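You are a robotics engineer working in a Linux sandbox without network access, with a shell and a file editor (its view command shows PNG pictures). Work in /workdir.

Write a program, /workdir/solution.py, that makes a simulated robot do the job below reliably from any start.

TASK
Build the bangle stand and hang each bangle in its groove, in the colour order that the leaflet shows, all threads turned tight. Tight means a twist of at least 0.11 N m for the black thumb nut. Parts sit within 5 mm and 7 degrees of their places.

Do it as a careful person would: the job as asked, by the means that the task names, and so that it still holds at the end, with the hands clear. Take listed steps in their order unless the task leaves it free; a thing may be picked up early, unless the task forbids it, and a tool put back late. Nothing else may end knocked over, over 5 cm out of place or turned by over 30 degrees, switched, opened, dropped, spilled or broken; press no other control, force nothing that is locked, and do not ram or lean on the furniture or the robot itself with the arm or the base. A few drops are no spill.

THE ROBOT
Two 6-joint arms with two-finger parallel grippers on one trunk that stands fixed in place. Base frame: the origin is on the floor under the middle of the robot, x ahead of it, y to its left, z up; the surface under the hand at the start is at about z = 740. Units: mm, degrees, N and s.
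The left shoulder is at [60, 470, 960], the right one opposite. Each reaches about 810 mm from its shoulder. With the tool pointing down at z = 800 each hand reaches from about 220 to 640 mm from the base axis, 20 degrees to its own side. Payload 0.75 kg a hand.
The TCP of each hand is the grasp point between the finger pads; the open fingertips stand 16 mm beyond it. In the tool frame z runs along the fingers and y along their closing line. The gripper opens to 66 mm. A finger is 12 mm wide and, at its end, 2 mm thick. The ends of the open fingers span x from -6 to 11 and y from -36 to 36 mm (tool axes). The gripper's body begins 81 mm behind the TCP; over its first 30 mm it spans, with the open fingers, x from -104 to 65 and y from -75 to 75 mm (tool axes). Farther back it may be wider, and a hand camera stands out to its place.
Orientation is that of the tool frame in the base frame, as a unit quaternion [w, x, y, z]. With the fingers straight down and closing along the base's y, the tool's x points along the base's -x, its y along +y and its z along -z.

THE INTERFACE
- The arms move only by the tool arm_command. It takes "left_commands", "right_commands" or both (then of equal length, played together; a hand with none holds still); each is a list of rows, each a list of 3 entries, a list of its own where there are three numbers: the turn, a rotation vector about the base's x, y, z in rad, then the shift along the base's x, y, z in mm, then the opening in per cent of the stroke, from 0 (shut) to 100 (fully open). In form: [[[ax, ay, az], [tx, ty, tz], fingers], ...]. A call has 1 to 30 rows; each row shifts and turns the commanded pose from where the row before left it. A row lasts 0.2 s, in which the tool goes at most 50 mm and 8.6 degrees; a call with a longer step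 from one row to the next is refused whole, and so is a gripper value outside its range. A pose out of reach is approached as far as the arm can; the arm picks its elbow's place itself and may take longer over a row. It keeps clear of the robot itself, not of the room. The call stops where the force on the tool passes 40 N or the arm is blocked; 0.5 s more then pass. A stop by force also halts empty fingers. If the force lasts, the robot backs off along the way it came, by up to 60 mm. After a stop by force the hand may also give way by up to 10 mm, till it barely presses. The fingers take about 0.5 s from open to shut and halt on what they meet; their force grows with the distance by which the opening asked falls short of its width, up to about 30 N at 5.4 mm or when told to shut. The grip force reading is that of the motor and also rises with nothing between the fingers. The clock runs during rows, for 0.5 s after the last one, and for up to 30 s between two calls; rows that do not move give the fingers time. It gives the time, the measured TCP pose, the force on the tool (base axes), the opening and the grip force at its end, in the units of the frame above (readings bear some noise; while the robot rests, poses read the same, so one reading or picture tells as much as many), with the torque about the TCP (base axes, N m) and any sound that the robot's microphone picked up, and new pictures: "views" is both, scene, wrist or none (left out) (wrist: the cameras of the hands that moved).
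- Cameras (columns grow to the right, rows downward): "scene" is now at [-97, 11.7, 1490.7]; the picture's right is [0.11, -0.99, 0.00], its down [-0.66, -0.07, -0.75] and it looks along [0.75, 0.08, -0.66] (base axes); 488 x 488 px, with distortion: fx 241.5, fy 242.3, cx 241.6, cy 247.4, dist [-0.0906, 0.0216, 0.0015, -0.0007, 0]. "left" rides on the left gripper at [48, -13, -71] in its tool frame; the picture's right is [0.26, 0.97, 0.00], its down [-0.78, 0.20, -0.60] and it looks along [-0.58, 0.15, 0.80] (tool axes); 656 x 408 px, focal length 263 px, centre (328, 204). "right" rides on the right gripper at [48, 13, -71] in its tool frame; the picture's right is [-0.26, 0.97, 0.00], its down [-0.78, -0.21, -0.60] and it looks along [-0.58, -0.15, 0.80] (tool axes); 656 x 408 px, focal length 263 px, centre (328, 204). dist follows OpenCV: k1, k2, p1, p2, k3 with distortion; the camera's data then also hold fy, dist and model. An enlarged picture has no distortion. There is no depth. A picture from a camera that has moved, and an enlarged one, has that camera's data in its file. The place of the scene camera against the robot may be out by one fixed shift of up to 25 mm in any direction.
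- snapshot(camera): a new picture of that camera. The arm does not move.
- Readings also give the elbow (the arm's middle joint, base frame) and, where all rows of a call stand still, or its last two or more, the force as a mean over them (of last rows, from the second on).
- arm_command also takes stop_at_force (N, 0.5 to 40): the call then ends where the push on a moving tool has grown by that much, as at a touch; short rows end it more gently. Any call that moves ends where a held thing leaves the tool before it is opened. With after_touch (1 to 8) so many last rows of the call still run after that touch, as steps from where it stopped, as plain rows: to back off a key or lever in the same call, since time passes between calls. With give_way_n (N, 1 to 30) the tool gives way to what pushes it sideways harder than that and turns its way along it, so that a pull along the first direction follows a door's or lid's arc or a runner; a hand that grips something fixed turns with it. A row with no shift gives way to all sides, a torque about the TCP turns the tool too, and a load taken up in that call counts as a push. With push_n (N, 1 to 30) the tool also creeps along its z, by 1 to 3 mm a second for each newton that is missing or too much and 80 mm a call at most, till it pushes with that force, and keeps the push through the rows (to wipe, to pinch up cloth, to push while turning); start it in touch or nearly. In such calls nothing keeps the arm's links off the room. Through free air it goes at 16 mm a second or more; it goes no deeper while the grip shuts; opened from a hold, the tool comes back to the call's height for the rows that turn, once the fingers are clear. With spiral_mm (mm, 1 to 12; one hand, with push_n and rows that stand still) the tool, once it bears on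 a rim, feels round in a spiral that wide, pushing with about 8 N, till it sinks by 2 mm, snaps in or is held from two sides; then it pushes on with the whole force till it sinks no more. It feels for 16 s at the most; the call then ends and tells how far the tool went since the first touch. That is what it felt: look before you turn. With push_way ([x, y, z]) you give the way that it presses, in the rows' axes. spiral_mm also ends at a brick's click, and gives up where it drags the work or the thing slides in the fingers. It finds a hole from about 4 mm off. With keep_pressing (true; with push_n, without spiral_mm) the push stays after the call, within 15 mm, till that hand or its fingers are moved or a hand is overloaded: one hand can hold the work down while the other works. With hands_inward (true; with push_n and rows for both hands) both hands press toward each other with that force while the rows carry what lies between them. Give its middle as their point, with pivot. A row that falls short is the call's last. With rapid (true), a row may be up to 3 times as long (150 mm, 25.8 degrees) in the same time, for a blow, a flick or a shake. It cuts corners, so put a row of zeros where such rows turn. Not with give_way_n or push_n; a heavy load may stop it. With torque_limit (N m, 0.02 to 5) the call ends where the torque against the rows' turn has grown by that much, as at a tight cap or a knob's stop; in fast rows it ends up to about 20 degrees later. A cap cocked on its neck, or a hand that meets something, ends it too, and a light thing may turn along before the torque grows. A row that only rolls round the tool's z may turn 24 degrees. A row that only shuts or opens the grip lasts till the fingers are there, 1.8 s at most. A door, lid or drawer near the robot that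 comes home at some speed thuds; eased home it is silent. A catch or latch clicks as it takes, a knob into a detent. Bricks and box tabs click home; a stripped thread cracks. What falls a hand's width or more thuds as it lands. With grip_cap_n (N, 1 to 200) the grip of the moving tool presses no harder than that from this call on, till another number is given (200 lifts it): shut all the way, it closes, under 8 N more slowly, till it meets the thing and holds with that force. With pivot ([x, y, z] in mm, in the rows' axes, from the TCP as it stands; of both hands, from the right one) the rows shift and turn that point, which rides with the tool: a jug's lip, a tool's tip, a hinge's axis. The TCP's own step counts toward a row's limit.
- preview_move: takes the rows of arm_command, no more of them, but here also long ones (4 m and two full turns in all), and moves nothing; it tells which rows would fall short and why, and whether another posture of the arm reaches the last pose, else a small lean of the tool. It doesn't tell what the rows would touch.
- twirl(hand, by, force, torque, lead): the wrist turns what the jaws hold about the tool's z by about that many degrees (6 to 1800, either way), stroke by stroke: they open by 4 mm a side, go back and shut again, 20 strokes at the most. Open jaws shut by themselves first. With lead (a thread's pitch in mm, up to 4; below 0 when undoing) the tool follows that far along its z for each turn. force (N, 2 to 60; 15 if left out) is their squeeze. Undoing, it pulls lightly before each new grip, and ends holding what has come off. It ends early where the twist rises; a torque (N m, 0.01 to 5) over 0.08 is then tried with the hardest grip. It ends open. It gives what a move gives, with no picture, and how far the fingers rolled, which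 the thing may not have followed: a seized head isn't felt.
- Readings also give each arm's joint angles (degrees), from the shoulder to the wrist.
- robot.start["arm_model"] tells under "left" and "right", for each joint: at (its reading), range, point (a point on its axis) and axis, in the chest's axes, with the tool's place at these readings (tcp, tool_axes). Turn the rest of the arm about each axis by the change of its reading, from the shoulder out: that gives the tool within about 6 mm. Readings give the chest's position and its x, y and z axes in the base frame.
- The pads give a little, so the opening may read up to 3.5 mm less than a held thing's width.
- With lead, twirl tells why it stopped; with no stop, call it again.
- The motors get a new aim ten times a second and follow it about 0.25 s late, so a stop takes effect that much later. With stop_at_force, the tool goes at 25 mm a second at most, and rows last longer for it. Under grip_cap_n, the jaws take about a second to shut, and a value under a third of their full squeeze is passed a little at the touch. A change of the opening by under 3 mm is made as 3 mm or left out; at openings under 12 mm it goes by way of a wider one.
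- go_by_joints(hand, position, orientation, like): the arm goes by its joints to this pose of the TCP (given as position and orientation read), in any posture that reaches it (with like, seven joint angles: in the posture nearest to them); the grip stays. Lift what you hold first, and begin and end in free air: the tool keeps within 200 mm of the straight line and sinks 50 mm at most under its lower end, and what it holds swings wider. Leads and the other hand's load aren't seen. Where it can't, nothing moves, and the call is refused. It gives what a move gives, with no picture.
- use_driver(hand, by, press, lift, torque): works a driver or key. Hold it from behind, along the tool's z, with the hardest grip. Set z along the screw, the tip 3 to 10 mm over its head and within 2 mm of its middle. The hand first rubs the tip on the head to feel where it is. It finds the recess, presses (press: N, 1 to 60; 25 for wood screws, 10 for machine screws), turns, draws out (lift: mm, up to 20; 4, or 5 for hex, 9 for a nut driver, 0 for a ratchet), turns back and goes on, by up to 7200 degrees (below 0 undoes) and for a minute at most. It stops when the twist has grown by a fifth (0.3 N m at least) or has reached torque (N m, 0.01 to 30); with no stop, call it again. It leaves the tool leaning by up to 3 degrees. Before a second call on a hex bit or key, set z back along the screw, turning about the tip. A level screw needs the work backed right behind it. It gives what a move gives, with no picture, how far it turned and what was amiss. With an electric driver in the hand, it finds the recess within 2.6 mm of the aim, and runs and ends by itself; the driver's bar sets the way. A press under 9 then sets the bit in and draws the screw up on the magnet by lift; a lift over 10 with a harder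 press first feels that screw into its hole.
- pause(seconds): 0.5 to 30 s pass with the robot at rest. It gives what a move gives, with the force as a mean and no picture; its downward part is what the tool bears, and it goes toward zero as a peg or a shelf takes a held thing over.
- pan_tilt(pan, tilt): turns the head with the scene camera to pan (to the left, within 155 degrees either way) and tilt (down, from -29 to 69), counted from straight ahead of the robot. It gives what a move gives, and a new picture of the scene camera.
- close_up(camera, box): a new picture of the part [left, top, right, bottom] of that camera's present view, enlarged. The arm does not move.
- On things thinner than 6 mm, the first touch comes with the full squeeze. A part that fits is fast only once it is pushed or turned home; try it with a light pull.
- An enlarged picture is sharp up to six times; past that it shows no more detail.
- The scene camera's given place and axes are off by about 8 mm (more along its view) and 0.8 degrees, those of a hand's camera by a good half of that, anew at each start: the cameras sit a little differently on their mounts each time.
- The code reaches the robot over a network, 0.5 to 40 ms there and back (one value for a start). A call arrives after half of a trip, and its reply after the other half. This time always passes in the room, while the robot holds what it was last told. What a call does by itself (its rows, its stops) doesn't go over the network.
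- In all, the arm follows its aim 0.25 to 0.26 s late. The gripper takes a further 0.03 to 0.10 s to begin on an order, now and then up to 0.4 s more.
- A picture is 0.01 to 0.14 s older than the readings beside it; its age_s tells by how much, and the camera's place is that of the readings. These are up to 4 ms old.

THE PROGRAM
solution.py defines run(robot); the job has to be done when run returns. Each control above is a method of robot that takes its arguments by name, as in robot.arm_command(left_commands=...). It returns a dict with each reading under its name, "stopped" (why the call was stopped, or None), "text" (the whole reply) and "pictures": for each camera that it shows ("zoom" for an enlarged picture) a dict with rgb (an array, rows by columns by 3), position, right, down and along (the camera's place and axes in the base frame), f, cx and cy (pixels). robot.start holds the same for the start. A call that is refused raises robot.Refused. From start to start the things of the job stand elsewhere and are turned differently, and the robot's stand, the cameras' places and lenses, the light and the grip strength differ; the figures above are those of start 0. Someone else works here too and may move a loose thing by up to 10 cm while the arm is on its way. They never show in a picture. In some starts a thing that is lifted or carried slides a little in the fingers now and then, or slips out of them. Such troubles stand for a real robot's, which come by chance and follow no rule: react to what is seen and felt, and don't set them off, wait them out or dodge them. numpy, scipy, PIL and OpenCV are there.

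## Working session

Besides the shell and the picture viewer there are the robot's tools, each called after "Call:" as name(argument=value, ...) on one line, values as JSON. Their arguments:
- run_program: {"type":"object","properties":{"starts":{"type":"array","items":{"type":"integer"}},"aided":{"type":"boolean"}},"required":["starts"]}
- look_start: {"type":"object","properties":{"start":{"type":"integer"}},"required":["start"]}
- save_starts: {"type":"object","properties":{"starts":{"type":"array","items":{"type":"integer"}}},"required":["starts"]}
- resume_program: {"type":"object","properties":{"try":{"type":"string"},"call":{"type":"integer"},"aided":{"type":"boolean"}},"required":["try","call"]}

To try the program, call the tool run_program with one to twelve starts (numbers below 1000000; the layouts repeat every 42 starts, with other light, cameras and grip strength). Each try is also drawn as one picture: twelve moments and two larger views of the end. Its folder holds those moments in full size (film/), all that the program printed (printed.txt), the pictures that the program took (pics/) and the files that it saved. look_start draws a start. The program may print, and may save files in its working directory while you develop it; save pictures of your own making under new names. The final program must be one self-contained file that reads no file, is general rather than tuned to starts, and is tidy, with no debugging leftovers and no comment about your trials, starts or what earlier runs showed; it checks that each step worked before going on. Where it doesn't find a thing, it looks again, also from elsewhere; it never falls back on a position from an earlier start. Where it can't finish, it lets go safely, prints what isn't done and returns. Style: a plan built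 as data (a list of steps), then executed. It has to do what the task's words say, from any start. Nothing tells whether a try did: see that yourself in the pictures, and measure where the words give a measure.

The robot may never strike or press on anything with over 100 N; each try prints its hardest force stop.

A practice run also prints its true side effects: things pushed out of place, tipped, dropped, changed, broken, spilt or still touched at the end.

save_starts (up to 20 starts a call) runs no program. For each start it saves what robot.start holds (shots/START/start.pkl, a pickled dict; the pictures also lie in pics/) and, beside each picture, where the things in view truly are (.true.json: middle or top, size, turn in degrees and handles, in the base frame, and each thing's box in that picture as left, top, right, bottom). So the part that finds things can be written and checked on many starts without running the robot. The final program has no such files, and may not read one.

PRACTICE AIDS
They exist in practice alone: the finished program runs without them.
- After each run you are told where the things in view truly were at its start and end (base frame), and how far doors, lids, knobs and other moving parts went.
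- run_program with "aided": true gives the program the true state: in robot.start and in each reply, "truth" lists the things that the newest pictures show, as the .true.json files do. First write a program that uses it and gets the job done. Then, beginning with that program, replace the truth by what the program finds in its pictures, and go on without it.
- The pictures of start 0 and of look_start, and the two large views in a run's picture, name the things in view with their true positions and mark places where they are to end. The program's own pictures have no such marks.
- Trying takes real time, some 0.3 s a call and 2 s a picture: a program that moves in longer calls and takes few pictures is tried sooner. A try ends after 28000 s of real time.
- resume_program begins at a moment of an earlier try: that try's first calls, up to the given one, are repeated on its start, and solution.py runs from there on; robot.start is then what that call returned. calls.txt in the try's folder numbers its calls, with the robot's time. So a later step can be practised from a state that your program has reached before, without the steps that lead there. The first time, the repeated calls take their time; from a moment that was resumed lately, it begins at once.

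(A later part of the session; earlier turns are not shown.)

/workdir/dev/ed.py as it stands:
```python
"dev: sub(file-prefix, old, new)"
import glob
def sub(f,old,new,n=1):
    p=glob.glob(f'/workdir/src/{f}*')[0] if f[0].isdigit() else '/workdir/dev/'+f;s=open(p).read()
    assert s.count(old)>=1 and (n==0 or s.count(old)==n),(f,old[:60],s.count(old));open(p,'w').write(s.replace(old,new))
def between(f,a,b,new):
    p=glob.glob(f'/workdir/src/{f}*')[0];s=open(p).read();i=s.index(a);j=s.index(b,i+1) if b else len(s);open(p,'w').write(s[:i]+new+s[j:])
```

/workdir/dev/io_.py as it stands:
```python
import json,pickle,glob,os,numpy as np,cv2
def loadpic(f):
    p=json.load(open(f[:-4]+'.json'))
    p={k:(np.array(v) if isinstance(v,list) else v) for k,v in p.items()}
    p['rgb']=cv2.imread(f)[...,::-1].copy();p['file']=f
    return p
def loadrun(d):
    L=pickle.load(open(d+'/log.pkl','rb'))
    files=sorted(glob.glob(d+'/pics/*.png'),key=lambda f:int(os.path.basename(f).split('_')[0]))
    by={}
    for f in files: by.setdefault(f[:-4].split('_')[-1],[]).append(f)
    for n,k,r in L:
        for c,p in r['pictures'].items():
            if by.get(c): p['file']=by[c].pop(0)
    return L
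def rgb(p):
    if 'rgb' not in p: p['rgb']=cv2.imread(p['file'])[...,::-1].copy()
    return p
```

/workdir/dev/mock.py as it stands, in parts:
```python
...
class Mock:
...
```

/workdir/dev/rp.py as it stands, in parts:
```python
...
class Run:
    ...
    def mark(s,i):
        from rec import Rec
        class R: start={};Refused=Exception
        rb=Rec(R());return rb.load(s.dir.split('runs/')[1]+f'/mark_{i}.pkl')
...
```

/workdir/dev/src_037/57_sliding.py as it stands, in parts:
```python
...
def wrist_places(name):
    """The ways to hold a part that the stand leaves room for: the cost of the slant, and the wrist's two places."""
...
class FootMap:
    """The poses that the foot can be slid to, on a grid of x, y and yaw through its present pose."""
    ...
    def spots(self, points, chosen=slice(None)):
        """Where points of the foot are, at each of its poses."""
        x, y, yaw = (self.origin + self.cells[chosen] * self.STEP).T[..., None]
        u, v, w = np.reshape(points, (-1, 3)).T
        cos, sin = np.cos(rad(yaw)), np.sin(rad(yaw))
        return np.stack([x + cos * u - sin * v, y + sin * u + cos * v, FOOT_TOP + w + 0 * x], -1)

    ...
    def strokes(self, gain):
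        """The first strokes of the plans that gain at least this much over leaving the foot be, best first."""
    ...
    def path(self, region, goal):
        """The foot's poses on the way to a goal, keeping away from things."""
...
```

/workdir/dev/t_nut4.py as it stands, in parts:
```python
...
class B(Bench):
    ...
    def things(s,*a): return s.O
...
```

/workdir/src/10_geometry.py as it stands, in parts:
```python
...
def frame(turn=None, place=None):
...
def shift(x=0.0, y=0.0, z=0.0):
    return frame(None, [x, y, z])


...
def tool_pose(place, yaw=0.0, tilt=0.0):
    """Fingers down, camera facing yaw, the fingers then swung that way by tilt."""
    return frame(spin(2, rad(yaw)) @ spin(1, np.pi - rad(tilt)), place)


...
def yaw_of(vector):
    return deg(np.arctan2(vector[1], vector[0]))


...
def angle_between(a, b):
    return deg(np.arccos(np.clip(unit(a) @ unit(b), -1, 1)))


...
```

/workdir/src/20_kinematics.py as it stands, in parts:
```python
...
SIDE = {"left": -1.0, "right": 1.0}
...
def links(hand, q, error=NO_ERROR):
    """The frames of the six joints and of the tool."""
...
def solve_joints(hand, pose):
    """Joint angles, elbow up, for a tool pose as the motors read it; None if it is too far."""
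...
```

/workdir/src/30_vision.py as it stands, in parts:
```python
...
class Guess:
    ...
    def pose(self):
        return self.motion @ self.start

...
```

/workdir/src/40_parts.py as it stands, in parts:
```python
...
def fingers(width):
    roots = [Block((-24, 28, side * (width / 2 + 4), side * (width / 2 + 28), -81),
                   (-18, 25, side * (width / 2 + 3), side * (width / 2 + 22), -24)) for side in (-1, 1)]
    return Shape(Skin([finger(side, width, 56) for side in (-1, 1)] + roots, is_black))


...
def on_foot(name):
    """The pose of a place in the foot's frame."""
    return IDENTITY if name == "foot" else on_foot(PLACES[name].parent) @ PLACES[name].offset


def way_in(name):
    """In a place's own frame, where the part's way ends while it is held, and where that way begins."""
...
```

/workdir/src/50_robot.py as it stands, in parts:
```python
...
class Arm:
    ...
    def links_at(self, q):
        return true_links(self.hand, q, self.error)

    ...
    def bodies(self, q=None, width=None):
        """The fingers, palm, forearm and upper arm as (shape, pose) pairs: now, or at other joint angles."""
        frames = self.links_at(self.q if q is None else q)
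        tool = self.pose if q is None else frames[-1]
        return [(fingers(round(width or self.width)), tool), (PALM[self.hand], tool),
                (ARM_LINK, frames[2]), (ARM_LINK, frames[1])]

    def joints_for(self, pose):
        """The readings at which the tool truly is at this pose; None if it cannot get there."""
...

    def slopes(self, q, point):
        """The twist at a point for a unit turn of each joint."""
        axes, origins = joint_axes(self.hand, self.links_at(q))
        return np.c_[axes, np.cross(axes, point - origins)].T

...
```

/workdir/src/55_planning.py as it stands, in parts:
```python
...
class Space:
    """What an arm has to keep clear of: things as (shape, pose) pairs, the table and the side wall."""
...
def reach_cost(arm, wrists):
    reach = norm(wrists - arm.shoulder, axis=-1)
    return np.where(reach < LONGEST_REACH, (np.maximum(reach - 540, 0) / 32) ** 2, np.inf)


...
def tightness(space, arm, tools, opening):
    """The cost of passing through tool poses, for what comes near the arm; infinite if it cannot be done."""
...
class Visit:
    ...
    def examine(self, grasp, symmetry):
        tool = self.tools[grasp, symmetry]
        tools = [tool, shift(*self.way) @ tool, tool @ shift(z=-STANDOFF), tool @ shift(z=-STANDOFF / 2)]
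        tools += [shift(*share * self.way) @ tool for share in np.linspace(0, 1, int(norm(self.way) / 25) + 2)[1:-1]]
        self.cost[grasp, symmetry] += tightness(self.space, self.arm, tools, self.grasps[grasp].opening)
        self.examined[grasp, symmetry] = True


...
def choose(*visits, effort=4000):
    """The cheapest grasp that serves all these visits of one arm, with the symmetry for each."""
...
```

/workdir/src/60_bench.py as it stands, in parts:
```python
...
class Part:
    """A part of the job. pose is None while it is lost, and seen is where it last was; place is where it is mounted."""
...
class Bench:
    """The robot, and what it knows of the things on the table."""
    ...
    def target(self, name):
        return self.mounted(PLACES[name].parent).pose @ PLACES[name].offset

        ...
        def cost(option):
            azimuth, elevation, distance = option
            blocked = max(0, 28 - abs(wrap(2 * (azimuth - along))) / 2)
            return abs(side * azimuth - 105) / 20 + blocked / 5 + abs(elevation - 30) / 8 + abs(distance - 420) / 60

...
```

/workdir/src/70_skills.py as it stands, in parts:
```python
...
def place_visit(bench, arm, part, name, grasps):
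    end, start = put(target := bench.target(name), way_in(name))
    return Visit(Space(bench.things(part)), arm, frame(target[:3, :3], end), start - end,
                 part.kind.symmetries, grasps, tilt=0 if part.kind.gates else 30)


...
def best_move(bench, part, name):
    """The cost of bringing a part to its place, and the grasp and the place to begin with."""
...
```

```bash
cd /workdir; cat src/57_sliding.py; grep -n "def __init__" -A38 dev/mock.py | sed -n 1,60p | cut -c1-220
```

```text
class TopView:
    """Maps of the table: how high things stand around a spot, and how far the nearest one is."""

    STEP, CORNER, SIZE = 2.0, np.array([100.0, -700.0]), (450, 700)

    def __init__(self, things):
        heights = np.full(self.SIZE[::-1], TABLE, np.float32)
        for shape, pose in things:
            for solid in shape.hull:
                top = put(pose, solid.corners)[:, 2].max()
                heights[(mask_of([solid], pose, self.pixels, self.SIZE) > 0) & (heights < top)] = top
        bare = heights == TABLE
        self.room = self.STEP * (ndimage.distance_transform_edt(bare) - ndimage.distance_transform_edt(~bare))
        self.heights = cv2.dilate(heights, cv2.getStructuringElement(cv2.MORPH_ELLIPSE, (25, 25)))

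    def pixels(self, points):
        return (points[..., :2] - self.CORNER) / self.STEP

    def at(self, layer, points):
        index = np.clip(self.pixels(points) + 0.5, 0, np.subtract(self.SIZE, 1)).astype(int)
        return layer[index[..., 1], index[..., 0]]


@lru_cache(maxsize=None)
def wrist_places(name):
    """The ways to hold a part that the stand leaves room for: the cost of the slant, and the wrist's two places."""
    kind, stand, ways = KINDS[PLACES[name].part], shift(z=FOOT_TOP), {}
    built = [(KINDS[PLACES[other].part].shape, stand @ on_foot(other)) for other in takewhile(name.__ne__, PLACES)]
    space = Space([(FOOT, stand)] + built)
    for grasp, symmetry in product(kind.grasps, kind.symmetries):
        tools = stand @ on_foot(name) @ np.array([shift(*point) for point in way_in(name)]) @ symmetry @ grasp.pose
        slant, wrists = angle_between(tools[0, :3, 2], -EZ), (tools @ shift(z=-HAND))[:, :3, 3] - FOOT_TOP * EZ
        key = tuple((wrists[0] / 25).round())
        if grasp.cost == 0 and slant < 62 and key not in ways:
            if min(space.gap(body, tool) - least for tool in tools
                   for body, least in ((PALM["left"], 8), (fingers(grasp.opening), 2))) > 0:
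                ways[key] = (slant / 35) ** 2, wrists
    return list(ways.values())


class FootMap:
    """The poses that the foot can be slid to, on a grid of x, y and yaw through its present pose."""

    GRID, HERE, STEP = (35, 41, 65), (26, 20, 32), np.array([10, 10, 7.5])
    STROKE_COST, STROKES = 2.0, 3

    def __init__(self, bench):
        self.bench, self.top, pose = bench, TopView(bench.things(bench.foot)), bench.foot.pose
        self.origin = np.r_[pose[:2, 3], yaw_of(pose[:3, 0])] - self.HERE * self.STEP
        self.cells = np.indices(self.GRID).reshape(3, -1).T
        self.cells = self.cells[self.top.at(self.top.room, self.spots([0, 0, 0]))[:, 0] > FOOT_HALF[1] - 15]
        corners = FOOT.corners[4:]
        rim = np.vstack([np.linspace(a, b, 16, endpoint=False) for a, b in zip(corners, np.roll(corners, 1, 0))])
        room = self.top.at(self.top.room, self.spots(rim)).min(1)
        inset = put(inv(bench.edge), self.spots(corners))[..., 0].min(1)
        steps = np.abs(self.cells - self.HERE).max(1)
        free = ((room >= np.minimum(11, room[steps.argmin()] + 2 * steps - 3))
                & (inset >= min(-12, inset[steps.argmin()] - 1)))
        self.cells, self.room, self.inset = self.cells[free], room[free], inset[free]

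    def spots(self, points, chosen=slice(None)):
        """Where points of the foot are, at each of its poses."""
        x, y, yaw = (self.origin + self.cells[chosen] * self.STEP).T[..., None]
        u, v, w = np.reshape(points, (-1, 3)).T
        cos, sin = np.cos(rad(yaw)), np.sin(rad(yaw))
        return np.stack([x + cos * u - sin * v, y + sin * u + cos * v, FOOT_TOP + w + 0 * x], -1)

    def spread_out(self, values, rest):
        out = np.full(self.GRID, rest)
        out[tuple(self.cells.T)] = values
        return out

    def awkwardness(self):
        """For each pose, how hard it is to build the stand there."""
        cost = (np.maximum(22 - self.room, 0) / 8) ** 2 + (np.maximum(8 - self.inset, 0) / 12) ** 2
        cost += 0.02 * norm(self.cells - self.HERE, axis=1)
        tall = TopView([(shape, pose) for shape, pose in self.bench.fixtures if shape in (RACK, LEAFLET)])
        for name, place in PLACES.items():
            if place.part == "nut":
                wrist = self.spots(on_foot(name)[:3, 3] + (HAND + 25) * EZ)[:, 0]
                reach = np.min([norm(wrist - arm.shoulder, axis=1) for arm in self.bench.arms], axis=0)
                cost += (np.maximum(reach - 560, 0) / 25) ** 2
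                continue
            arm = self.bench.arm_near(next(part for part in self.bench.parts if part.name == place.part).seen)
            ways = [slant + reach_cost(arm, self.spots(wrists)).max(1) for slant, wrists in wrist_places(name)]
            cost += 0.4 * np.min(ways, axis=0).clip(None, 25)
            point = put(on_foot(name), way_in(name)[1])
            if "bangle" in name and point[2] < 80:
                cost += 0.5 * (np.maximum(60 - tall.at(tall.room, self.spots(point))[:, 0], 0) / 15) ** 2
        return self.spread_out(cost, np.inf)

    def regions(self, arm, grasp):
        """The connected sets of poses in which an arm can hold the foot with a grasp, and those with room to spare."""
        wrist, point, ahead = np.moveaxis(self.spots(put(grasp.pose, [-HAND * EZ, [0, 0, 0], -EX])), 1, 0)
        outward, reach = unit((wrist - arm.shoulder) * [1, 1, 0]), norm(wrist - arm.shoulder, axis=1)
        facing = (unit((ahead - point) * [1, 1, 0]) * outward).sum(1)
        good = (reach < LONGEST_REACH - 14) & (facing > -0.82) & (((wrist - point) * outward).sum(1) < 0.3 * HAND)
        palm = put(grasp.pose, PALM[arm.hand].points)
        palm = self.spots(palm[np.unique((palm / 36).round(), axis=0, return_index=True)[1]], good)
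        good[good] = (palm[..., 2] > self.top.at(self.top.heights, palm) + 8).all(1)
        labels, _ = ndimage.label(self.spread_out(good, False), np.ones((3, 3, 3)))
        return labels, self.spread_out(good & (reach < LONGEST_REACH - 26) & (facing > -0.72) & (self.room > 13), False)

    def strokes(self, gain):
        """The first strokes of the plans that gain at least this much over leaving the foot be, best first."""
        value = self.awkwardness()
        present = value[self.HERE] - gain
        options = [(arm, grasp, *self.regions(arm, grasp)) for arm in self.bench.arms for grasp in self.bench.foot.kind.grasps]
        for _ in range(self.STROKES - 1):
            later = value.copy()
            for _, grasp, labels, roomy in options:
                least = np.full(labels.max() + 1, np.inf)
                np.minimum.at(least, labels[roomy], later[roomy])
                value[roomy] = np.minimum(value[roomy], least[labels[roomy]] + self.STROKE_COST + grasp.cost)
        distance = norm(np.moveaxis(np.indices(self.GRID), 0, -1) - self.HERE, axis=-1)
        plans = []
        for arm, grasp, labels, roomy in options:
            region = (labels == labels[self.HERE]) & (labels > 0)
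            costs = np.where(region & (distance > 1.5), value + 0.01 * distance + 0.3 * ~roomy, np.inf)
            goal = np.unravel_index(costs.argmin(), self.GRID)
            plans.append((costs[goal] + self.STROKE_COST + grasp.cost, arm, grasp, region, goal))
        return [plan[1:] for plan in sorted(plans, key=first) if plan[0] < present]

    def path(self, region, goal):
        """The foot's poses on the way to a goal, keeping away from things."""
        toll = np.where(region, self.spread_out(1 + (np.maximum(30 - self.room, 0) / 8) ** 2, np.inf), np.inf)
        value = np.full(self.GRID, np.inf)
        value[goal] = 0
        for _ in range(sum(self.GRID)):
            value, before = np.minimum(value, ndimage.minimum_filter(value, 3) + toll), value
            if value[self.HERE] < np.inf and (value == before)[value <= value[self.HERE]].all():
                break
        cells = [np.array(self.HERE)]
        while 0 < value[tuple(cells[-1])] < np.inf:
            around = np.clip(cells[-1] + np.indices((3, 3, 3)).reshape(3, -1).T - 1, 0, np.subtract(self.GRID, 1))
            cells.append(around[(value[tuple(around.T)] + 0.1 * norm(around - goal, axis=1)).argmin()])
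        return [level([x, y, FOOT_TOP], yaw) for x, y, yaw in self.origin + np.array(cells[1:]) * self.STEP]
26:    def __init__(s,name,pose): s.name,s.pose,s.kind,s.shape,s.on=name,pose,KINDS[name],KINDS[name].shape,None;s.turns=0.
27-class Hand:
28:    def __init__(s,hand,rng):
29-        s.hand=hand;s.err=rng.normal(size=25)*ERROR_SD*.7;s.err[14:19]*=.6;s.err[6:9]=np.clip(s.err[6:9],-12,12);s.err[11:14]*=.3
30-        s.mount=frame(np.array([[.26*-SIDE[hand],.97,0],[-.78,.2*-SIDE[hand],-.6],[-.58,.15*-SIDE[hand],.8]]).T,[47.8,12.8*SIDE[hand],-70.7])
31-        u,_,v=np.linalg.svd(s.mount[:3,:3]);s.mount[:3,:3]=u@v
32-        s.q=solve_joints(hand,tool_pose([360,100,1030] if hand=='left' else [390,-270,1010]));s.cmd=links(hand,s.q+SAG*gravity_torque(hand,s.q))[-1]
33-        s.width=66.;s.load=None;s.mz=0.;s.inside=None;s.stick=STICK*rng.uniform(.85,1.15,6);s.rel=None
34-    def tool(s,q=None): return true_links(s.hand,s.q if q is None else q,s.err)[-1]
35-    def ik(s,T):
36-        r=links(s.hand,s.q)[-1];q=s.q
37-        for _ in range(4):
38-            r=r@inv(s.tool(q))@T;q2=solve_joints(s.hand,r)
39-            if q2 is None: return q
40-            q=q2
41-        return q
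42-class Refused(Exception): pass
43-class Mock:
44-    Refused=Refused
45:    def __init__(s,seed,trouble=0.,verbose=False):
46-        s.rng=rng=np.random.default_rng(seed);s.seed=seed;s.t=0;s.calls=0;s.pics=0;s.notes=[];s.trouble=trouble;s.verbose=verbose;s.mock_time=0;s.step=''
47-        T=truth(seed);get=lambda n:[t for t in T if t['name']==n]
48-        f=get('bangle stand foot')[0];s.foot=Body('foot',level([*f['centre'][:2],FOOT_TOP],f['yaw']+90));s.bodies=[s.foot]
49-        tr=[]
50-        for n,off in(('tall post',-102),('red bangle',-11)):
51-            t=get(n)[0];tr.append(level([*t['centre'][:2],TRAY_FLOOR],t['yaw']+90)@shift(off))
52-        s.trays=L,R=tr;s.edge=30+50*round((json.load(open('/workdir/dev/edges.json'))[str(seed%42)]-27)/50)
53-        for n,sl in zip(('short','tall','middling'),POST_SLOTS): s.bodies.append(Body(n+' post',L@sl))
54-        for n in('long','short'):
55-            for t in get(n+' velvet roll'): s.bodies.append(Body(n+' roll',level(t['centre'],t['yaw']+90)))
56-        for c,sl in zip('purple green red black blue yellow white teal pink orange'.split(),RACK_SLOTS): s.bodies.append(Body(c+' bangle',R@sl@turned(x=3)))
57-        s.bodies.append(Body('sign',R@SIGN_SLOTS[0]))
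58-        s.leaf=level([R[0,3]+225+rng.uniform(0,30),R[1,3]+rng.uniform(20,90),TABLE],rng.uniform(0,12))
59-        s.fix=[(TRAY,L),(POST_HOLDER,L),(TRAY,R),(RACK,R),(SIGN_HOLDER,R),(LEAFLET,s.leaf)]
60-        for i in range(3): b=Body('nut',None);s.drop(b,R[:3,3],175,[0]*2+[1]);s.bodies.append(b)
61-        s.hands={h:Hand(h,rng) for h in SIDE}
62-        s.head=frame(np.array([[.11,-.99,0],[-.66,-.07,-.75],[.75,.08,-.66]]).T,[-97,11.7,1490.7]);u,_,v=np.linalg.svd(s.head[:3,:3]);s.head[:3,:3]=u@v
63-        s.head_told=frame(None,rng.normal(size=3)*5)@turn_about(s.head[:3,3],rad(rng.normal(size=3)*.4))@s.head
64-        s.cache=None;s.start=s.reply();s.start['pictures']={c:s.picture(c) for c in('scene','left','right')};s.moved=False
65-    def ground(s,p):
66-        for sh,P in s.fix+[(FOOT,s.foot.pose)]:
67-            if sh in(TRAY,FOOT) and (np.abs(put(inv(P),p)[:2])<sh.corners[2,:2]).all(): return P[2,3]
68-        return TABLE
69-    def drop(s,b,near,r,rests):
70-        sp=Space(s.fix+[(o.shape,o.pose) for o in s.bodies if o is not b])
71-        for i in range(3000):
72-            p=near+np.r_[s.rng.uniform(-1,1,2)*(r+i/20),0];p[2]=s.ground(p);rest_=b.kind.rests[min(s.rng.choice(rests),len(b.kind.rests)-1)][0]
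73-            P=level(p,s.rng.uniform(0,360))@shift(*-put(rest_,b.shape.middle)[:2])@rest_;c=put(P,b.shape.corners)
74-            if c[:,0].min()>s.edge+10 and c[:,1].min()>-500 and (r>100 or norm((p-SHOULDER['right' if p[1]<0 else 'left'])[:2])<660) and (r<100 or (np.abs(put(inv(s.trays[1]),p)[:2]-[25,0])<[135,145]).all()) and sp.ga
75-        b.pose,b.on=P,None;s.cache=None
76-    def note(s,t):
77-        t=f'[{s.step}] {t}'
78-        if t not in s.notes[-3:]:
79-            s.notes.append(t)
80-            if s.verbose: print('   MOCK',round(s.t),t)
81-    def arm_bodies(s,h):
82-        fr=true_links(h.hand,h.q,h.err);return [(fingers(round(h.width)),fr[-1]),(PALM[h.hand],fr[-1]),(ARM_LINK,fr[2]),(ARM_LINK,fr[1])]
83-    def picture(s,cam,box_=None):
```

```bash
cd /workdir; ls -t dev/*.py | head -60 | xargs -n1 basename | tr '\n' ' '; cat > dev/t_plan2.py <<'E'
"planning only: where the foot ends, and what each step costs"
import os;os.environ['OMP_NUM_THREADS']=os.environ['OPENBLAS_NUM_THREADS']='1'
from mock import *
import sys
def setup(seed):
    m=Mock(seed,0,False);b=Bench(m)
    for a in b.arms: a.error=m.hands[a.hand].err.copy();a.q=a.end=a.joints_for(PARK[a.hand]);a.reading=links(a.hand,a.q)[-1]
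    b.foot.pose,b.foot.place=m.foot.pose,'foot';b.fixtures=list(m.fix);b.edge=shift(m.edge,0,TABLE)
    for o in m.bodies[1:]: p=Part(o.name,o.pose[:3,3]);p.pose=o.pose;b.parts.append(p)
    n=0
    for done in range(6):
        fl=FootMap(b)
        for arm,grasp,region,goal in fl.strokes(.7*done**2):
            tool=b.foot.pose@grasp.pose
            if tightness(Space(b.things(b.foot)),arm,[tool,tool@shift(z=-STANDOFF)],grasp.opening)<np.inf:
                b.foot.pose=fl.path(region,goal)[-1];n+=1;break
        else: break
    return m,b,n
def costs(b,stop=None):
    out={}
    for name,pl in PLACES.items():
        if name==stop: return out
        parts=[p for p in b.parts if p.name==pl.part and not p.place]
        c,part,ch,goal=min((best_move(b,p,name) for p in parts),key=first)
        if not ch.arm: c=100+min(choose(place_visit(b,a,part,name,part.kind.grasps)).cost for a in b.arms)
        out[name]=c;part.pose,part.place=b.target(name),name
    return out
if __name__=='__main__':
    for seed in map(int,sys.argv[1:]):
        m,b,n=setup(seed);c=costs(b);F=b.foot.pose
        print(seed,f'edge {m.edge:.0f} foot {F[:2,3].round()} {yaw_of(F[:3,0]):.0f} n{n}',{k:round(float(v)) if v<np.inf else 'X' for k,v in c.items() if v>7},flush=True)
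E
cd dev; (/tmp/py t_plan2.py $(seq 0 20) > /tmp/p0.txt 2>&1 &); /tmp/py t_plan2.py $(seq 21 41) > /tmp/p1.txt 2>&1; sleep 20; cat /tmp/p0.txt /tmp/p1.txt
```

```text
t_nut4.py t_nut3.py t_x.py trial.py t_mock.py e_c.py e_b.py e_a.py t_moved.py t_held2.py t_held.py t_snd.py t_c.py t_a.py mock.py probe_body.py t_nut2.py t_nut.py nutset.py rp.py t_route.py t_b.py t_r3.py t_r2.py t_r.py t_plan.py t_map.py t_palm.py t_nuts.py t_why.py t_lay.py ed.py rec.py t_parts.py t_survey.py data.py lib.py exp.py vis.py io_.py kin.py 0 edge 230 foot [349.  42.] 70 n1 {'top nut': 8, 'low nut': 9, 'orange bangle': 101, 'red bangle': 101}
1 edge 230 foot [361.  13.] 62 n1 {}
2 edge 230 foot [ 374. -110.] -158 n1 {'low nut': 10}
3 edge 280 foot [386.  40.] 80 n1 {}
4 edge 280 foot [409.  51.] 68 n1 {'top nut': 10}
5 edge 230 foot [326.  31.] 84 n1 {}
6 edge 380 foot [478. -50.] 77 n2 {'sign': 7}
7 edge 330 foot [425.  35.] 82 n2 {'low nut': 100}
8 edge 230 foot [352.  62.] 72 n1 {'orange bangle': 'X', 'red bangle': 'X'}
9 edge 280 foot [374.   9.] 84 n1 {'middle nut': 7, 'low nut': 7}
10 edge 280 foot [366. -46.] 86 n1 {'low nut': 9}
11 edge 330 foot [430.  21.] 78 n1 {'low nut': 13}
12 edge 330 foot [420.  46.] 85 n1 {'top nut': 9}
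13 edge 230 foot [336.   1.] 78 n1 {'orange bangle': 100, 'red bangle': 100}
14 edge 330 foot [403. -27.] 90 n1 {}
15 edge 330 foot [411. -36.] 88 n1 {'middle nut': 13, 'low nut': 13}
16 edge 230 foot [358.  58.] 68 n1 {'orange bangle': 100, 'red bangle': 100}
17 edge 280 foot [409.  68.] 60 n1 {'top nut': 9}
18 edge 230 foot [335. -47.] 82 n1 {'orange bangle': 'X', 'red bangle': 'X'}
19 edge 230 foot [326.  57.] 86 n1 {'low nut': 15}
20 edge 280 foot [386.  15.] 79 n1 {}
21 edge 280 foot [470.  66.] 51 n2 {'top nut': 17, 'low nut': 14}
22 edge 330 foot [502.  24.] 60 n2 {'top nut': 10, 'low nut': 100}
23 edge 230 foot [339. -11.] 76 n1 {'orange bangle': 'X', 'red bangle': 'X'}
24 edge 280 foot [392. -77.] 2 n1 {'top roll': 11, 'low nut': 100}
25 edge 230 foot [336. -23.] 78 n1 {}
26 edge 280 foot [376.  16.] 84 n1 {'top nut': 10, 'low nut': 10}
27 edge 330 foot [405. -18.] 92 n2 {}
28 edge 230 foot [348.   0.] 73 n1 {'middle roll': 10, 'low nut': 9, 'orange bangle': 'X', 'red bangle': 'X'}
29 edge 330 foot [420.  32.] 80 n1 {}
30 edge 230 foot [349.  -2.] 74 n1 {'orange bangle': 'X', 'red bangle': 'X'}
31 edge 330 foot [438.  33.] 70 n1 {'middle nut': 101, 'low nut': 14}
32 edge 230 foot [338.   1.] 78 n1 {}
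33 edge 280 foot [382.  28.] 78 n1 {'top nut': 7}
34 edge 280 foot [376.  31.] 84 n1 {'low nut': 10}
35 edge 330 foot [428.  53.] 78 n1 {'low nut': 7}
36 edge 330 foot [412. -30.] 86 n1 {}
37 edge 230 foot [356.  36.] 67 n1 {'middle nut': 7, 'low nut': 16}
38 edge 280 foot [394. -75.] 0 n1 {'top roll': 9}
39 edge 230 foot [358.  38.] 67 n1 {'low nut': 9, 'orange bangle': 101, 'red bangle': 101}
40 edge 230 foot [317.  41.] 90 n1 {'low nut': 7}
41 edge 230 foot [344.  76.] 76 n1 {'top nut': 7, 'orange bangle': 'X', 'red bangle': 'X'}
```

```bash
cd /workdir; cat > dev/e_d.py <<'E'
from ed import *
between('57','@lru_cache(maxsize=None)\ndef wrist_places','class FootMap','''@lru_cache(maxsize=None)
def ways_to_hold(name):
    """The ways to hold a part that the stand leaves room for, in the foot's frame.

    Each has the cost of its slant, the wrist's two places, and the outline of what comes as low as the robot's deck.
    """
    kind, stand, ways = KINDS[PLACES[name].part], shift(z=FOOT_TOP), {}
    built = [(KINDS[PLACES[other].part].shape, stand @ on_foot(other)) for other in takewhile(name.__ne__, PLACES)]
    space = Space([(FOOT, stand)] + built)
    for grasp, symmetry in product(kind.grasps, kind.symmetries):
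        tools = stand @ on_foot(name) @ np.array([shift(*point) for point in way_in(name)]) @ symmetry @ grasp.pose
        slant, wrists = angle_between(tools[0, :3, 2], -EZ), (tools @ shift(z=-HAND))[:, :3, 3] - FOOT_TOP * EZ
        key = *(wrists[0] / 25).round(), tools[0, 2, 0] > 0
        if grasp.cost == 0 and slant < 62 and key not in ways:
            if min(space.gap(body, tool) - least for tool in tools
                   for body, least in ((PALM["left"], 8), (fingers(grasp.opening), 2))) > 0:
                hand = put(tools[1] @ shift(z=-STANDOFF / 2), HAND_POINTS["right"])
                low = np.vstack([tools[:, :3, 3], hand[hand[:, 2] < DECK[1] + 35]]) * [1, 1, 0]
                ways[key] = (slant / 35) ** 2, wrists, low[cv2.convexHull(np.float32(low[:, :2]), returnPoints=False).ravel()]
    return list(ways.values())


''')
sub('57','''            ways = [slant + reach_cost(arm, self.spots(wrists)).max(1) for slant, wrists in wrist_places(name)]
''','''            ways = [slant + reach_cost(arm, self.spots(wrists)).max(1)
                    + (np.maximum(DECK[0] + 35 - self.spots(low)[..., 0].min(1), 0) / 6) ** 2
                    for slant, wrists, low in ways_to_hold(name)]
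''')
E
/tmp/py e_d.py; cat > dev/t_x.py <<'E'
from t_plan2 import *
for s,w,l in ways_to_hold('orange bangle'): print(round(35*s**.5),w[1].round(),l[:,1].max().round(),l[:,1].min().round(),len(l))
m,b,n=setup(8);costs(b,'orange bangle');print(b.foot.pose[:3,3],yaw_of(b.foot.pose[:3,0]))
part=next(p for p in b.parts if p.name=='orange bangle');a=b.arms[1];print(a.error[6:9])
v=place_visit(b,a,part,'orange bangle',part.kind.grasps[:1])
for j in range(len(v.symmetries)):
    t=v.tools[0,j];sl=angle_between(t[:3,2],-EZ)
    if sl<66:
        c0=v.cost[0,j];v.examine(0,j);st=shift(*v.way)@t;q=a.joints_for(st)
        print(round(sl),t[:3,2].round(1),round(t[2,0],1),round(c0,1),round(v.cost[0,j],1),'palm',round(min(v.space.gap(PALM['right'],x) for x in(t,st,t@shift(z=-45))),1),'q',q is not None and deg(q).round(),q is not None and (put(links('right',q)[-1],HAND_POINTS['right'])[:,::2]-DECK).max(1).min().round())
E
/tmp/py t_x.py
```

```text
0 [-61. 127. 296.] 162.0 43.0 5
0 [-67. 127. 296.] 162.0 43.0 5
8 [-28. 127. 293.] 162.0 43.0 5
8 [-33. 127. 294.] 162.0 43.0 5
16 [ -1. 127. 288.] 162.0 43.0 5
56 [-260.  127.  193.] 186.0 43.0 9
56 [-263.  127.  189.] 196.0 43.0 8
48 [-239.  127.  219.] 182.0 43.0 8
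48 [-243.  127.  215.] 186.0 43.0 7
40 [-215.  127.  242.] 182.0 43.0 6
40 [-219.  127.  239.] 182.0 43.0 5
32 [-188.  127.  261.] 162.0 43.0 5
32 [-193.  127.  258.] 162.0 43.0 5
24 [-159.  127.  277.] 162.0 43.0 5
24 [-164.  127.  274.] 162.0 43.0 5
16 [-127.  127.  288.] 162.0 43.0 5
16 [-132.  127.  286.] 162.0 43.0 5
8 [-95. 127. 294.] 162.0 43.0 5
8 [-100.  127.  293.] 162.0 43.0 5
[402.  72. 764.] 57.5
[4.22 2.54 0.99]
0 [ 0.  0. -1.] -0.0 3.9 inf palm 35.3 q [73. 61. 31.  3. 90. 17.] 3.0
0 [-0. -0. -1.] -0.0 3.3 inf palm 18.4 q [  73.   59.   36.    3.   88. -163.] 3.0
8 [-0.1 -0.1 -1. ] 0.1 inf inf palm 18.0 q False False
8 [-0.1 -0.1 -1. ] -0.1 inf inf palm 8.0 q False False
16 [-0.1 -0.2 -1. ] 0.3 inf inf palm 3.1 q False False
16 [-0.1 -0.2 -1. ] -0.3 inf inf palm 5.2 q False False
24 [-0.2 -0.3 -0.9] 0.4 inf inf palm -14.0 q False False
24 [-0.2 -0.3 -0.9] -0.4 inf inf palm 0.9 q False False
32 [-0.3 -0.4 -0.8] 0.5 inf inf palm -11.5 q False False
32 [-0.3 -0.4 -0.8] -0.5 inf inf palm -0.0 q False False
40 [-0.3 -0.5 -0.8] 0.6 inf inf palm -20.2 q False False
40 [-0.3 -0.5 -0.8] -0.6 inf inf palm -9.2 q False False
48 [-0.4 -0.6 -0.7] 0.7 inf inf palm -19.1 q False False
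48 [-0.4 -0.6 -0.7] -0.7 inf inf palm -12.9 q False False
56 [-0.4 -0.7 -0.6] 0.8 inf inf palm -25.0 q False False
56 [-0.4 -0.7 -0.6] -0.8 inf inf palm -25.0 q False False
64 [-0.5 -0.8 -0.4] 0.9 inf inf palm -21.4 q False False
64 [-0.5 -0.8 -0.4] -0.9 inf inf palm -25.0 q False False
64 [ 0.5  0.8 -0.4] -0.9 0.7 inf palm 45.0 q [  80.   35.  113. -143.   35.  163.] -38.0
64 [ 0.5  0.8 -0.4] 0.9 0.7 inf palm 38.5 q [  80.   36.  113. -144.   35.  -16.] -57.0
56 [ 0.4  0.7 -0.6] -0.8 0.4 inf palm 45.0 q [  79.   33.  109. -128.   22.  148.] -26.0
56 [ 0.4  0.7 -0.6] 0.8 0.4 inf palm 45.0 q [  79.   33.  110. -130.   23.  -30.] -31.0
48 [ 0.4  0.6 -0.7] -0.7 0.2 inf palm 45.0 q [ 78.  32. 104. -88.  15. 107.] -15.0
48 [ 0.4  0.6 -0.7] 0.7 0.2 inf palm 45.0 q [ 78.  32. 105. -92.  15. -69.] -15.0
40 [ 0.3  0.5 -0.8] -0.6 0.1 inf palm 45.0 q [ 77.  32.  97. -37.  18.  55.] -3.0
40 [ 0.3  0.5 -0.8] 0.6 0.1 inf palm 45.0 q [  77.   32.   99.  -39.   18. -122.] -2.0
32 [ 0.3  0.4 -0.8] -0.5 0.0 inf palm 45.0 q [ 76.  34.  89. -15.  30.  34.] 4.0
32 [ 0.3  0.4 -0.8] 0.5 0.0 inf palm 45.0 q [  76.   34.   91.  -16.   29. -145.] 5.0
24 [ 0.2  0.3 -0.9] -0.4 0.0 inf palm 45.0 q [75. 37. 80. -7. 43. 25.] 3.0
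24 [ 0.2  0.3 -0.9] 0.4 0.0 inf palm 45.0 q [  75.   37.   81.   -7.   42. -155.] 3.0
16 [ 0.1  0.2 -1. ] -0.3 0.1 inf palm 45.0 q [74. 43. 68. -2. 57. 20.] 2.0
16 [ 0.1  0.2 -1. ] 0.3 0.1 inf palm 40.6 q [  74.   42.   70.   -2.   55. -159.] 3.0
8 [ 0.1  0.1 -1. ] -0.1 1.0 inf palm 45.0 q [73. 50. 54.  1. 72. 18.] 2.0
8 [ 0.1  0.1 -1. ] 0.1 0.7 inf palm 28.8 q [  74.   48.   56.    1.   70. -162.] 3.0
```

```bash
cd /workdir; grep -n "ERROR_SD" -A3 src/20_kinematics.py | head -8; cat > dev/t_x.py <<'E'
from t_plan2 import *
from rp import Run
def off(a):
    out=[]
    for p in ([240,0,860],[240,-100*SIDE[a.hand],860],[240,100*SIDE[a.hand],860]):
        T=tool_pose(p,yaw_of(p-a.shoulder),15);q=a.joints_for(T);out.append((T-links(a.hand,q)[-1])[:3,3].round().tolist())
    return out
for s in range(200,208):
    b=Run(f'037_start{s}').mark(4);print(s,off(b.arms[1]),round(b.edge[0,3]))
for s in (0,8,13,18,23):
    m=Mock(s,0,False);b=Bench(m);a=b.arms[1];a.error=m.hands['right'].err;print('mock',s,off(a))
E
/tmp/py t_x.py
```

```text
11:ERROR_SD = np.r_[rad([1.5, 1.5, 2, 3, 2, 3]), [15, 15, 8], rad([0.8, 0.8]), [4, 4, 2],
12-                 rad([0.05, 0.15, 0.3, 0.4, 0.2]), rad([0.4, 0.4, 0.4]), [3, 3, 5]]
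13:NO_ERROR = np.zeros(len(ERROR_SD))
14-
15-
16-def links(hand, q, error=NO_ERROR):
200 [[22.0, 4.0, -3.0], [23.0, 4.0, -2.0], [22.0, 4.0, -4.0]] 250
201 [[9.0, -21.0, -3.0], [6.0, -22.0, -4.0], [12.0, -20.0, -1.0]] 291
202 [[-3.0, 3.0, -1.0], [-4.0, 3.0, -1.0], [-3.0, 4.0, -0.0]] 280
203 [[-12.0, -8.0, 6.0], [-13.0, -8.0, 4.0], [-12.0, -8.0, 7.0]] 325
204 [[-7.0, -20.0, 0.0], [-8.0, -21.0, -1.0], [-7.0, -19.0, 0.0]] 327
205 [[12.0, 9.0, -5.0], [11.0, 8.0, -2.0], [13.0, 11.0, -7.0]] 258
206 [[10.0, -2.0, 1.0], [11.0, -1.0, 0.0], [9.0, -2.0, 3.0]] 290
207 [[12.0, -29.0, -3.0], [11.0, -29.0, -3.0], [14.0, -28.0, -3.0]] 241
mock 0 [[-11.0, 22.0, 14.0], [-7.0, 22.0, 12.0], [-14.0, 22.0, 17.0]]
mock 8 [[32.0, 1.0, 17.0], [27.0, 1.0, 14.0], [37.0, 2.0, 20.0]]
mock 13 [[6.0, 16.0, 16.0], [7.0, 16.0, 15.0], [5.0, 17.0, 17.0]]
mock 18 [[0.0, -9.0, 15.0], [0.0, -9.0, 15.0], [-0.0, -8.0, 15.0]]
mock 23 [[31.0, -14.0, -9.0], [27.0, -14.0, -8.0], [35.0, -15.0, -11.0]]
```

```bash
cd /workdir; cat > dev/e_d.py <<'E'
from ed import *
sub('57','''                low = np.vstack([tools[:, :3, 3], hand[hand[:, 2] < DECK[1] + 35]]) * [1, 1, 0]
                ways[key] = (slant / 35) ** 2, wrists, low[cv2.convexHull(np.float32(low[:, :2]), returnPoints=False).ravel()]
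''','''                low = np.vstack([on_foot(name)[:3, 3], hand[hand[:, 2] < DECK[1] + 35]])
                outline = cv2.convexHull(np.float32(low[:, :2]), returnPoints=False).ravel()
                ways[key] = (slant / 35) ** 2, wrists, low[outline]
''')
sub('57','''                    + (np.maximum(DECK[0] + 35 - self.spots(low)[..., 0].min(1), 0) / 6) ** 2
''','''                    + (np.maximum(deck + 30 - self.spots(low)[..., 0].min(1), 0) / 5) ** 2
''')
sub('57','''            ways = [slant''','''            deck = arm.deck_edge()
            ways = [slant''')
sub('50','''    def slopes(self''','''    def deck_edge(self):
        """The true x of the deck's edge, between the arms."""
        q = solve_joints(self.hand, tool_pose([240, 0, 860]))
        return DECK[0] + (self.links_at(q)[-1] - links(self.hand, q)[-1])[0, 3]

    def slopes(self''')
sub('t_plan2.py',"a.error=m.hands[a.hand].err.copy();","a.error=m.hands[a.hand].err.copy()*np.r_[np.full(6,.4),1,1,.4,np.full(16,.4)];a.error[6]=[-12,0,12,22][(seed//2+int(os.environ.get('V',0)))%4];")
sub('t_plan2.py',"b.foot.pose,b.foot.place=m.foot.pose,'foot';b.fixtures=list(m.fix);b.edge=shift(m.edge,0,TABLE)","D=shift(b.arms[1].error[6]);b.foot.pose,b.foot.place=D@m.foot.pose,'foot';b.fixtures=[(s,D@p) for s,p in m.fix];b.edge=D@shift(m.edge,0,TABLE)")
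sub('t_plan2.py',"p.pose=o.pose;","p.pose=D@o.pose;")
E
/tmp/py e_d.py; cd dev; (/tmp/py t_plan2.py $(seq 0 20) > /tmp/p0.txt 2>&1 &); /tmp/py t_plan2.py $(seq 21 41) > /tmp/p1.txt 2>&1; sleep 20; cat /tmp/p0.txt /tmp/p1.txt
```

```text
0 edge 230 foot [377.  52.] 56 n1 {'top nut': 8, 'low nut': 8}
1 edge 230 foot [379.  33.] 62 n1 {}
2 edge 230 foot [ 374. -120.] -158 n1 {'low nut': 10}
3 edge 280 foot [406.  50.] 65 n1 {'top nut': 8}
4 edge 280 foot [421.  61.] 60 n1 {}
5 edge 230 foot [398.  31.] 84 n1 {}
6 edge 380 foot [480. -60.] 92 n2 {'low roll': 7}
7 edge 330 foot [447.  35.] 82 n2 {'low nut': 100}
8 edge 230 foot [400.  72.] 58 n1 {}
9 edge 280 foot [382.  29.] 77 n1 {'middle nut': 7, 'low nut': 8}
10 edge 280 foot [386. -56.] 79 n1 {'low nut': 9}
11 edge 330 foot [430.  31.] 78 n1 {'top nut': 8, 'middle nut': 7, 'low nut': 13}
12 edge 330 foot [442.  46.] 78 n1 {'top nut': 12, 'middle nut': 8, 'low nut': 100}
13 edge 230 foot [398.  41.] 56 n1 {}
14 edge 330 foot [425. -27.] 90 n1 {}
15 edge 330 foot [443. -46.] 80 n1 {'middle nut': 13, 'low nut': 100}
16 edge 230 foot [376.  58.] 68 n1 {}
17 edge 280 foot [397.  48.] 67 n1 {'top nut': 8}
18 edge 230 foot [ 375. -107.] -158 n1 {'top roll': 7}
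19 edge 230 foot [396.  77.] 64 n1 {'top nut': 10}
20 edge 280 foot [408.   5.] 72 n1 {}
21 edge 280 foot [482.  66.] 51 n2 {'top nut': 17, 'low nut': 15}
22 edge 330 foot [524.  24.] 60 n2 {'top nut': 14, 'low nut': 100}
23 edge 230 foot [421.   9.] 69 n1 {}
24 edge 280 foot [380. -77.] 2 n1 {'top roll': 7, 'low nut': 100}
25 edge 230 foot [364. -33.] 86 n1 {}
26 edge 280 foot [376.  16.] 84 n1 {'top nut': 10, 'low nut': 10}
27 edge 330 foot [405. -18.] 92 n1 {}
28 edge 230 foot [400.  30.] 66 n1 {'low nut': 8}
29 edge 330 foot [432.  32.] 80 n1 {}
30 edge 230 foot [411.  28.] 60 n1 {}
31 edge 330 foot [450.  33.] 78 n1 {'middle nut': 100, 'low nut': 12}
32 edge 230 foot [376.  21.] 55 n1 {}
33 edge 280 foot [380.  18.] 78 n1 {}
34 edge 280 foot [406.  41.] 69 n1 {'low nut': 10}
35 edge 330 foot [418.  43.] 86 n1 {}
36 edge 330 foot [424. -40.] 86 n1 {}
37 edge 230 foot [408.  46.] 60 n1 {'middle nut': 9, 'low nut': 16}
38 edge 280 foot [416. -75.] 0 n1 {'top roll': 7}
39 edge 230 foot [420.  48.] 52 n1 {'top nut': 7}
40 edge 230 foot [385.  71.] 60 n1 {}
41 edge 230 foot [382.  76.] 69 n1 {'top nut': 10}
```

```bash
cd /workdir/dev; grep -n "torque" mock.py | cut -c1-260; (TR=1 /tmp/py t_mock.py 0 > /tmp/m0.txt 2>&1 &); TR=1 /tmp/py t_mock.py 13 > /tmp/m1.txt 2>&1; sleep 30; cat /tmp/m0.txt /tmp/m1.txt
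```

```text
32:        s.q=solve_joints(hand,tool_pose([360,100,1030] if hand=='left' else [390,-270,1010]));s.cmd=links(hand,s.q+SAG*gravity_torque(hand,s.q))[-1]
204:    def arm_command(s,left_commands=None,right_commands=None,rapid=False,grip_cap_n=None,torque_limit=None):
215:                lag=q-SAG*gravity_torque(n,h.q)-h.q;st=h.stick*s.rng.uniform(.9,1.1,6);h.q=h.q+np.where(np.abs(lag)>st,lag-np.sign(lag)*st,0)
225:                    if torque_limit and h.mz>.2: h.cmd=links(n,h.q)[-1];stopped='torque';break
Trying to put the middling post in its place: the left arm was stopped: the held thing left the tool
Trying to put the middling post in its place: the middling post cannot be taken where it lies
Trying to put the middling post in its place: the middling post cannot be taken where it lies
Trying to put the middling post in its place: the middling post cannot be taken where it lies
Trying to put the middling post in its place: the middling post cannot be taken where it lies
Trying to put the middling post in its place: the middling post cannot be taken where it lies
13 BAD put middling post 18 ['middling post', 'tall post'] foot [398.  32.] 55 edge 230 t 140 cpu 22 calls 188 pics 111
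     [put short post] short post slid
     [put middling post] middling post slipped
```

```bash
cd /workdir/dev; cat /tmp/m0.txt; grep -n "slipped" -B8 -A3 mock.py | cut -c1-240 | head -30
```

```text
222-                    b.pose=shift(z=-(new-b.turns)*6/6.2)@b.pose;b.turns=new
223-                    l=put(inv(b.pose)@T,[PAD_X,0,16])
224-                    if l[2]>3 or l[2]<-8 or norm(l[:2])>7: s.note('nut grip off %s'%l.round())
225-                    if torque_limit and h.mz>.2: h.cmd=links(n,h.q)[-1];stopped='torque';break
226-                elif b is not s.foot and norm(r[1])>20 and not h.inside:
227-                    u=s.rng.random()
228-                    if u<s.trouble*.03: h.rel=turn_about(np.array([0,0,10.]),rad(s.rng.normal()*5)*EY)@shift(s.rng.normal(),0,abs(s.rng.normal()))@h.rel;s.note(b.name+' slid')
229-                    elif u<s.trouble*.036 and b.name!='sign':
230:                        s.note(b.name+' slipped');s.drop(b,b.pose[:3,3],40,[1]);h.load=None;h.width=0.;h.cmd=links(n,h.q)[-1];stopped='the held thing left the tool';break
231-            elif norm(r[1])>30 and s.rng.random()<s.trouble*.05 and not s.moved:
232-                c=[b for b in s.bodies if b.name.split()[-1] in('roll','nut') and not b.on and 110<norm(b.pose[:3,3]-h.tool()[:3,3])<170]
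233-                if c and 'put' in s.step: s.note(c[0].name+' moved');s.drop(c[0],c[0].pose[:3,3],70,[0]);s.moved=True
```

View /tmp/fail13.png

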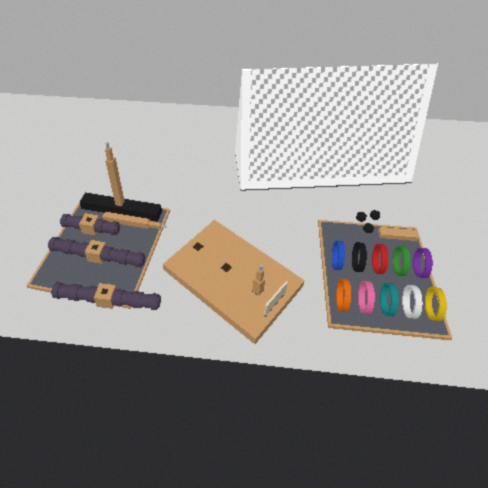

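```bash
sleep 45; cat /tmp/m0.txt; cd /workdir; cat solution.py
```

```text
import sys; sys.path.insert(0,'/workdir/dev')
from trial import trial
run=trial(budget=4000)
```

```bash
sleep 60; cat /tmp/m0.txt; ps aux | grep t_mock | head -3 | cut -c1-150
```

```text
agent    10855  0.0  0.0   4320  2632 ?        S    04:13   0:00 grep t_mock
```

```bash
sleep 50; cat /tmp/m0.txt; ps aux | grep t_mock | head -3 | cut -c1-150
```

```text
agent    10875  0.0  0.0   4320  2632 ?        S    04:14   0:00 grep t_mock
```

```bash
cd /workdir/dev; sed -n 216,225p mock.py | cut -c1-260; for i in $(seq 1 24); do sleep 5; [ -s /tmp/m0.txt ] && break; done; cat /tmp/m0.txt
```

```text
            h.mz=.04*np.sign(-r[0][2]) if abs(r[0][2])>.05 else h.mz
            if h.load:
                s.constrain(h);b=h.load
                if h.turning:
                    T=h.tool();y=yaw_of(T[:3,1]);dy=wrap(h.yaw-y)/360;h.yaw=y;new=min(6.2,b.turns+dy)
                    if new==6.2 and dy>0: h.mz=.24
                    b.pose=shift(z=-(new-b.turns)*6/6.2)@b.pose;b.turns=new
                    l=put(inv(b.pose)@T,[PAD_X,0,16])
                    if l[2]>3 or l[2]<-8 or norm(l[:2])>7: s.note('nut grip off %s'%l.round())
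                    if torque_limit and h.mz>.2: h.cmd=links(n,h.q)[-1];stopped='torque';break
```

```bash
cd /workdir/dev; cat /tmp/m0.txt; TR=1 timeout 200 /tmp/py -u t_mock.py 0 -v 2>&1 | cut -c1-150 | tail -32; cat /tmp/m0.txt
```

```text
Trying to put the top roll in its place: the short roll is no longer where it was
Trying to put the yellow bangle in its place: the right arm was stopped: the held thing left the tool
Trying to put the yellow bangle in its place: there is no way to bring the yellow bangle to its place
Trying to put the yellow bangle in its place: there is no way to bring the yellow bangle to its place
Trying to put the yellow bangle in its place: there is no way to bring the yellow bangle to its place
Trying to put the yellow bangle in its place: there is no way to bring the yellow bangle to its place
Trying to put the yellow bangle in its place: there is no way to bring the yellow bangle to its place
0 BAD put yellow bangle 9 ['yellow bangle', 'blue bangle'] foot [389.  49.] 56 edge 230 t 1130 cpu 273 calls 1057 pics 354
     [put sign] sign slid
     [put low roll] long roll slid
     [put middle roll] long roll slid
     [put top roll] short roll moved
     [put orange bangle] orange bangle slid
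     [put yellow bangle] yellow bangle slipped
     [put yellow bangle] yellow bangle slid
     [put yellow bangle] yellow bangle put down
     [put yellow bangle] right fingers hits ['yellow bangle']
take the hands out of the view: 5s cpu 0.0 pics 0
find the foot: 0s cpu 0.2 pics 2
find the parts: 0s cpu 7.2 pics 18
calibrate the left arm: 23s cpu 1.5 pics 16
calibrate the right arm: 24s cpu 1.5 pics 16
set the foot where both arms reach it: 15s cpu 4.2 pics 9
   MOCK 77 [put sign] sign slid
put sign: 25s cpu 1.9 pics 21
put short post: 24s cpu 2.0 pics 17
put middling post: 22s cpu 2.4 pics 15
put tall post: 25s cpu 2.6 pics 15
   MOCK 171 [put low roll] long roll slid
put low roll: 25s cpu 3.4 pics 18
   MOCK 200 [put middle roll] long roll slid
put middle roll: 25s cpu 3.2 pics 18
   MOCK 221 [put top roll] short roll moved
Trying to put the top roll in its place: the short roll is no longer where it was
put top roll: 44s cpu 4.8 pics 24
put top nut: 25s cpu 4.2 pics 17
turn the top nut tight: 85s cpu 2.5 pics 18
put middle nut: 23s cpu 3.9 pics 17
turn the middle nut tight: 83s cpu 2.9 pics 18
put low nut: 26s cpu 3.5 pics 17
turn the low nut tight: 79s cpu 3.0 pics 16
   MOCK 590 [put orange bangle] orange bangle slid
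put orange bangle: 26s cpu 2.5 pics 12
   MOCK 614 [put yellow bangle] yellow bangle slipped
Trying to put the yellow bangle in its place: the right arm was stopped: the held thing left the tool
   MOCK 633 [put yellow bangle] yellow bangle slid
   MOCK 638 [put yellow bangle] yellow bangle put down
   MOCK 650 [put yellow bangle] right fingers hits ['yellow bangle']
Trying to put the yellow bangle in its place: there is no way to bring the yellow bangle to its place
Trying to put the top roll in its place: the short roll is no longer where it was
Trying to put the yellow bangle in its place: the right arm was stopped: the held thing left the tool
Trying to put the yellow bangle in its place: there is no way to bring the yellow bangle to its place
Trying to put the yellow bangle in its place: there is no way to bring the yellow bangle to its place
Trying to put the yellow bangle in its place: there is no way to bring the yellow bangle to its place
Trying to put the yellow bangle in its place: there is no way to bring the yellow bangle to its place
Trying to put the yellow bangle in its place: there is no way to bring the yellow bangle to its place
0 BAD put yellow bangle 9 ['yellow bangle', 'blue bangle'] foot [389.  49.] 56 edge 230 t 1130 cpu 273 calls 1057 pics 354
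     [put sign] sign slid
     [put low roll] long roll slid
     [put middle roll] long roll slid
     [put top roll] short roll moved
     [put orange bangle] orange bangle slid
     [put yellow bangle] yellow bangle slipped
     [put yellow bangle] yellow bangle slid
     [put yellow bangle] yellow bangle put down
     [put yellow bangle] right fingers hits ['yellow bangle']
```

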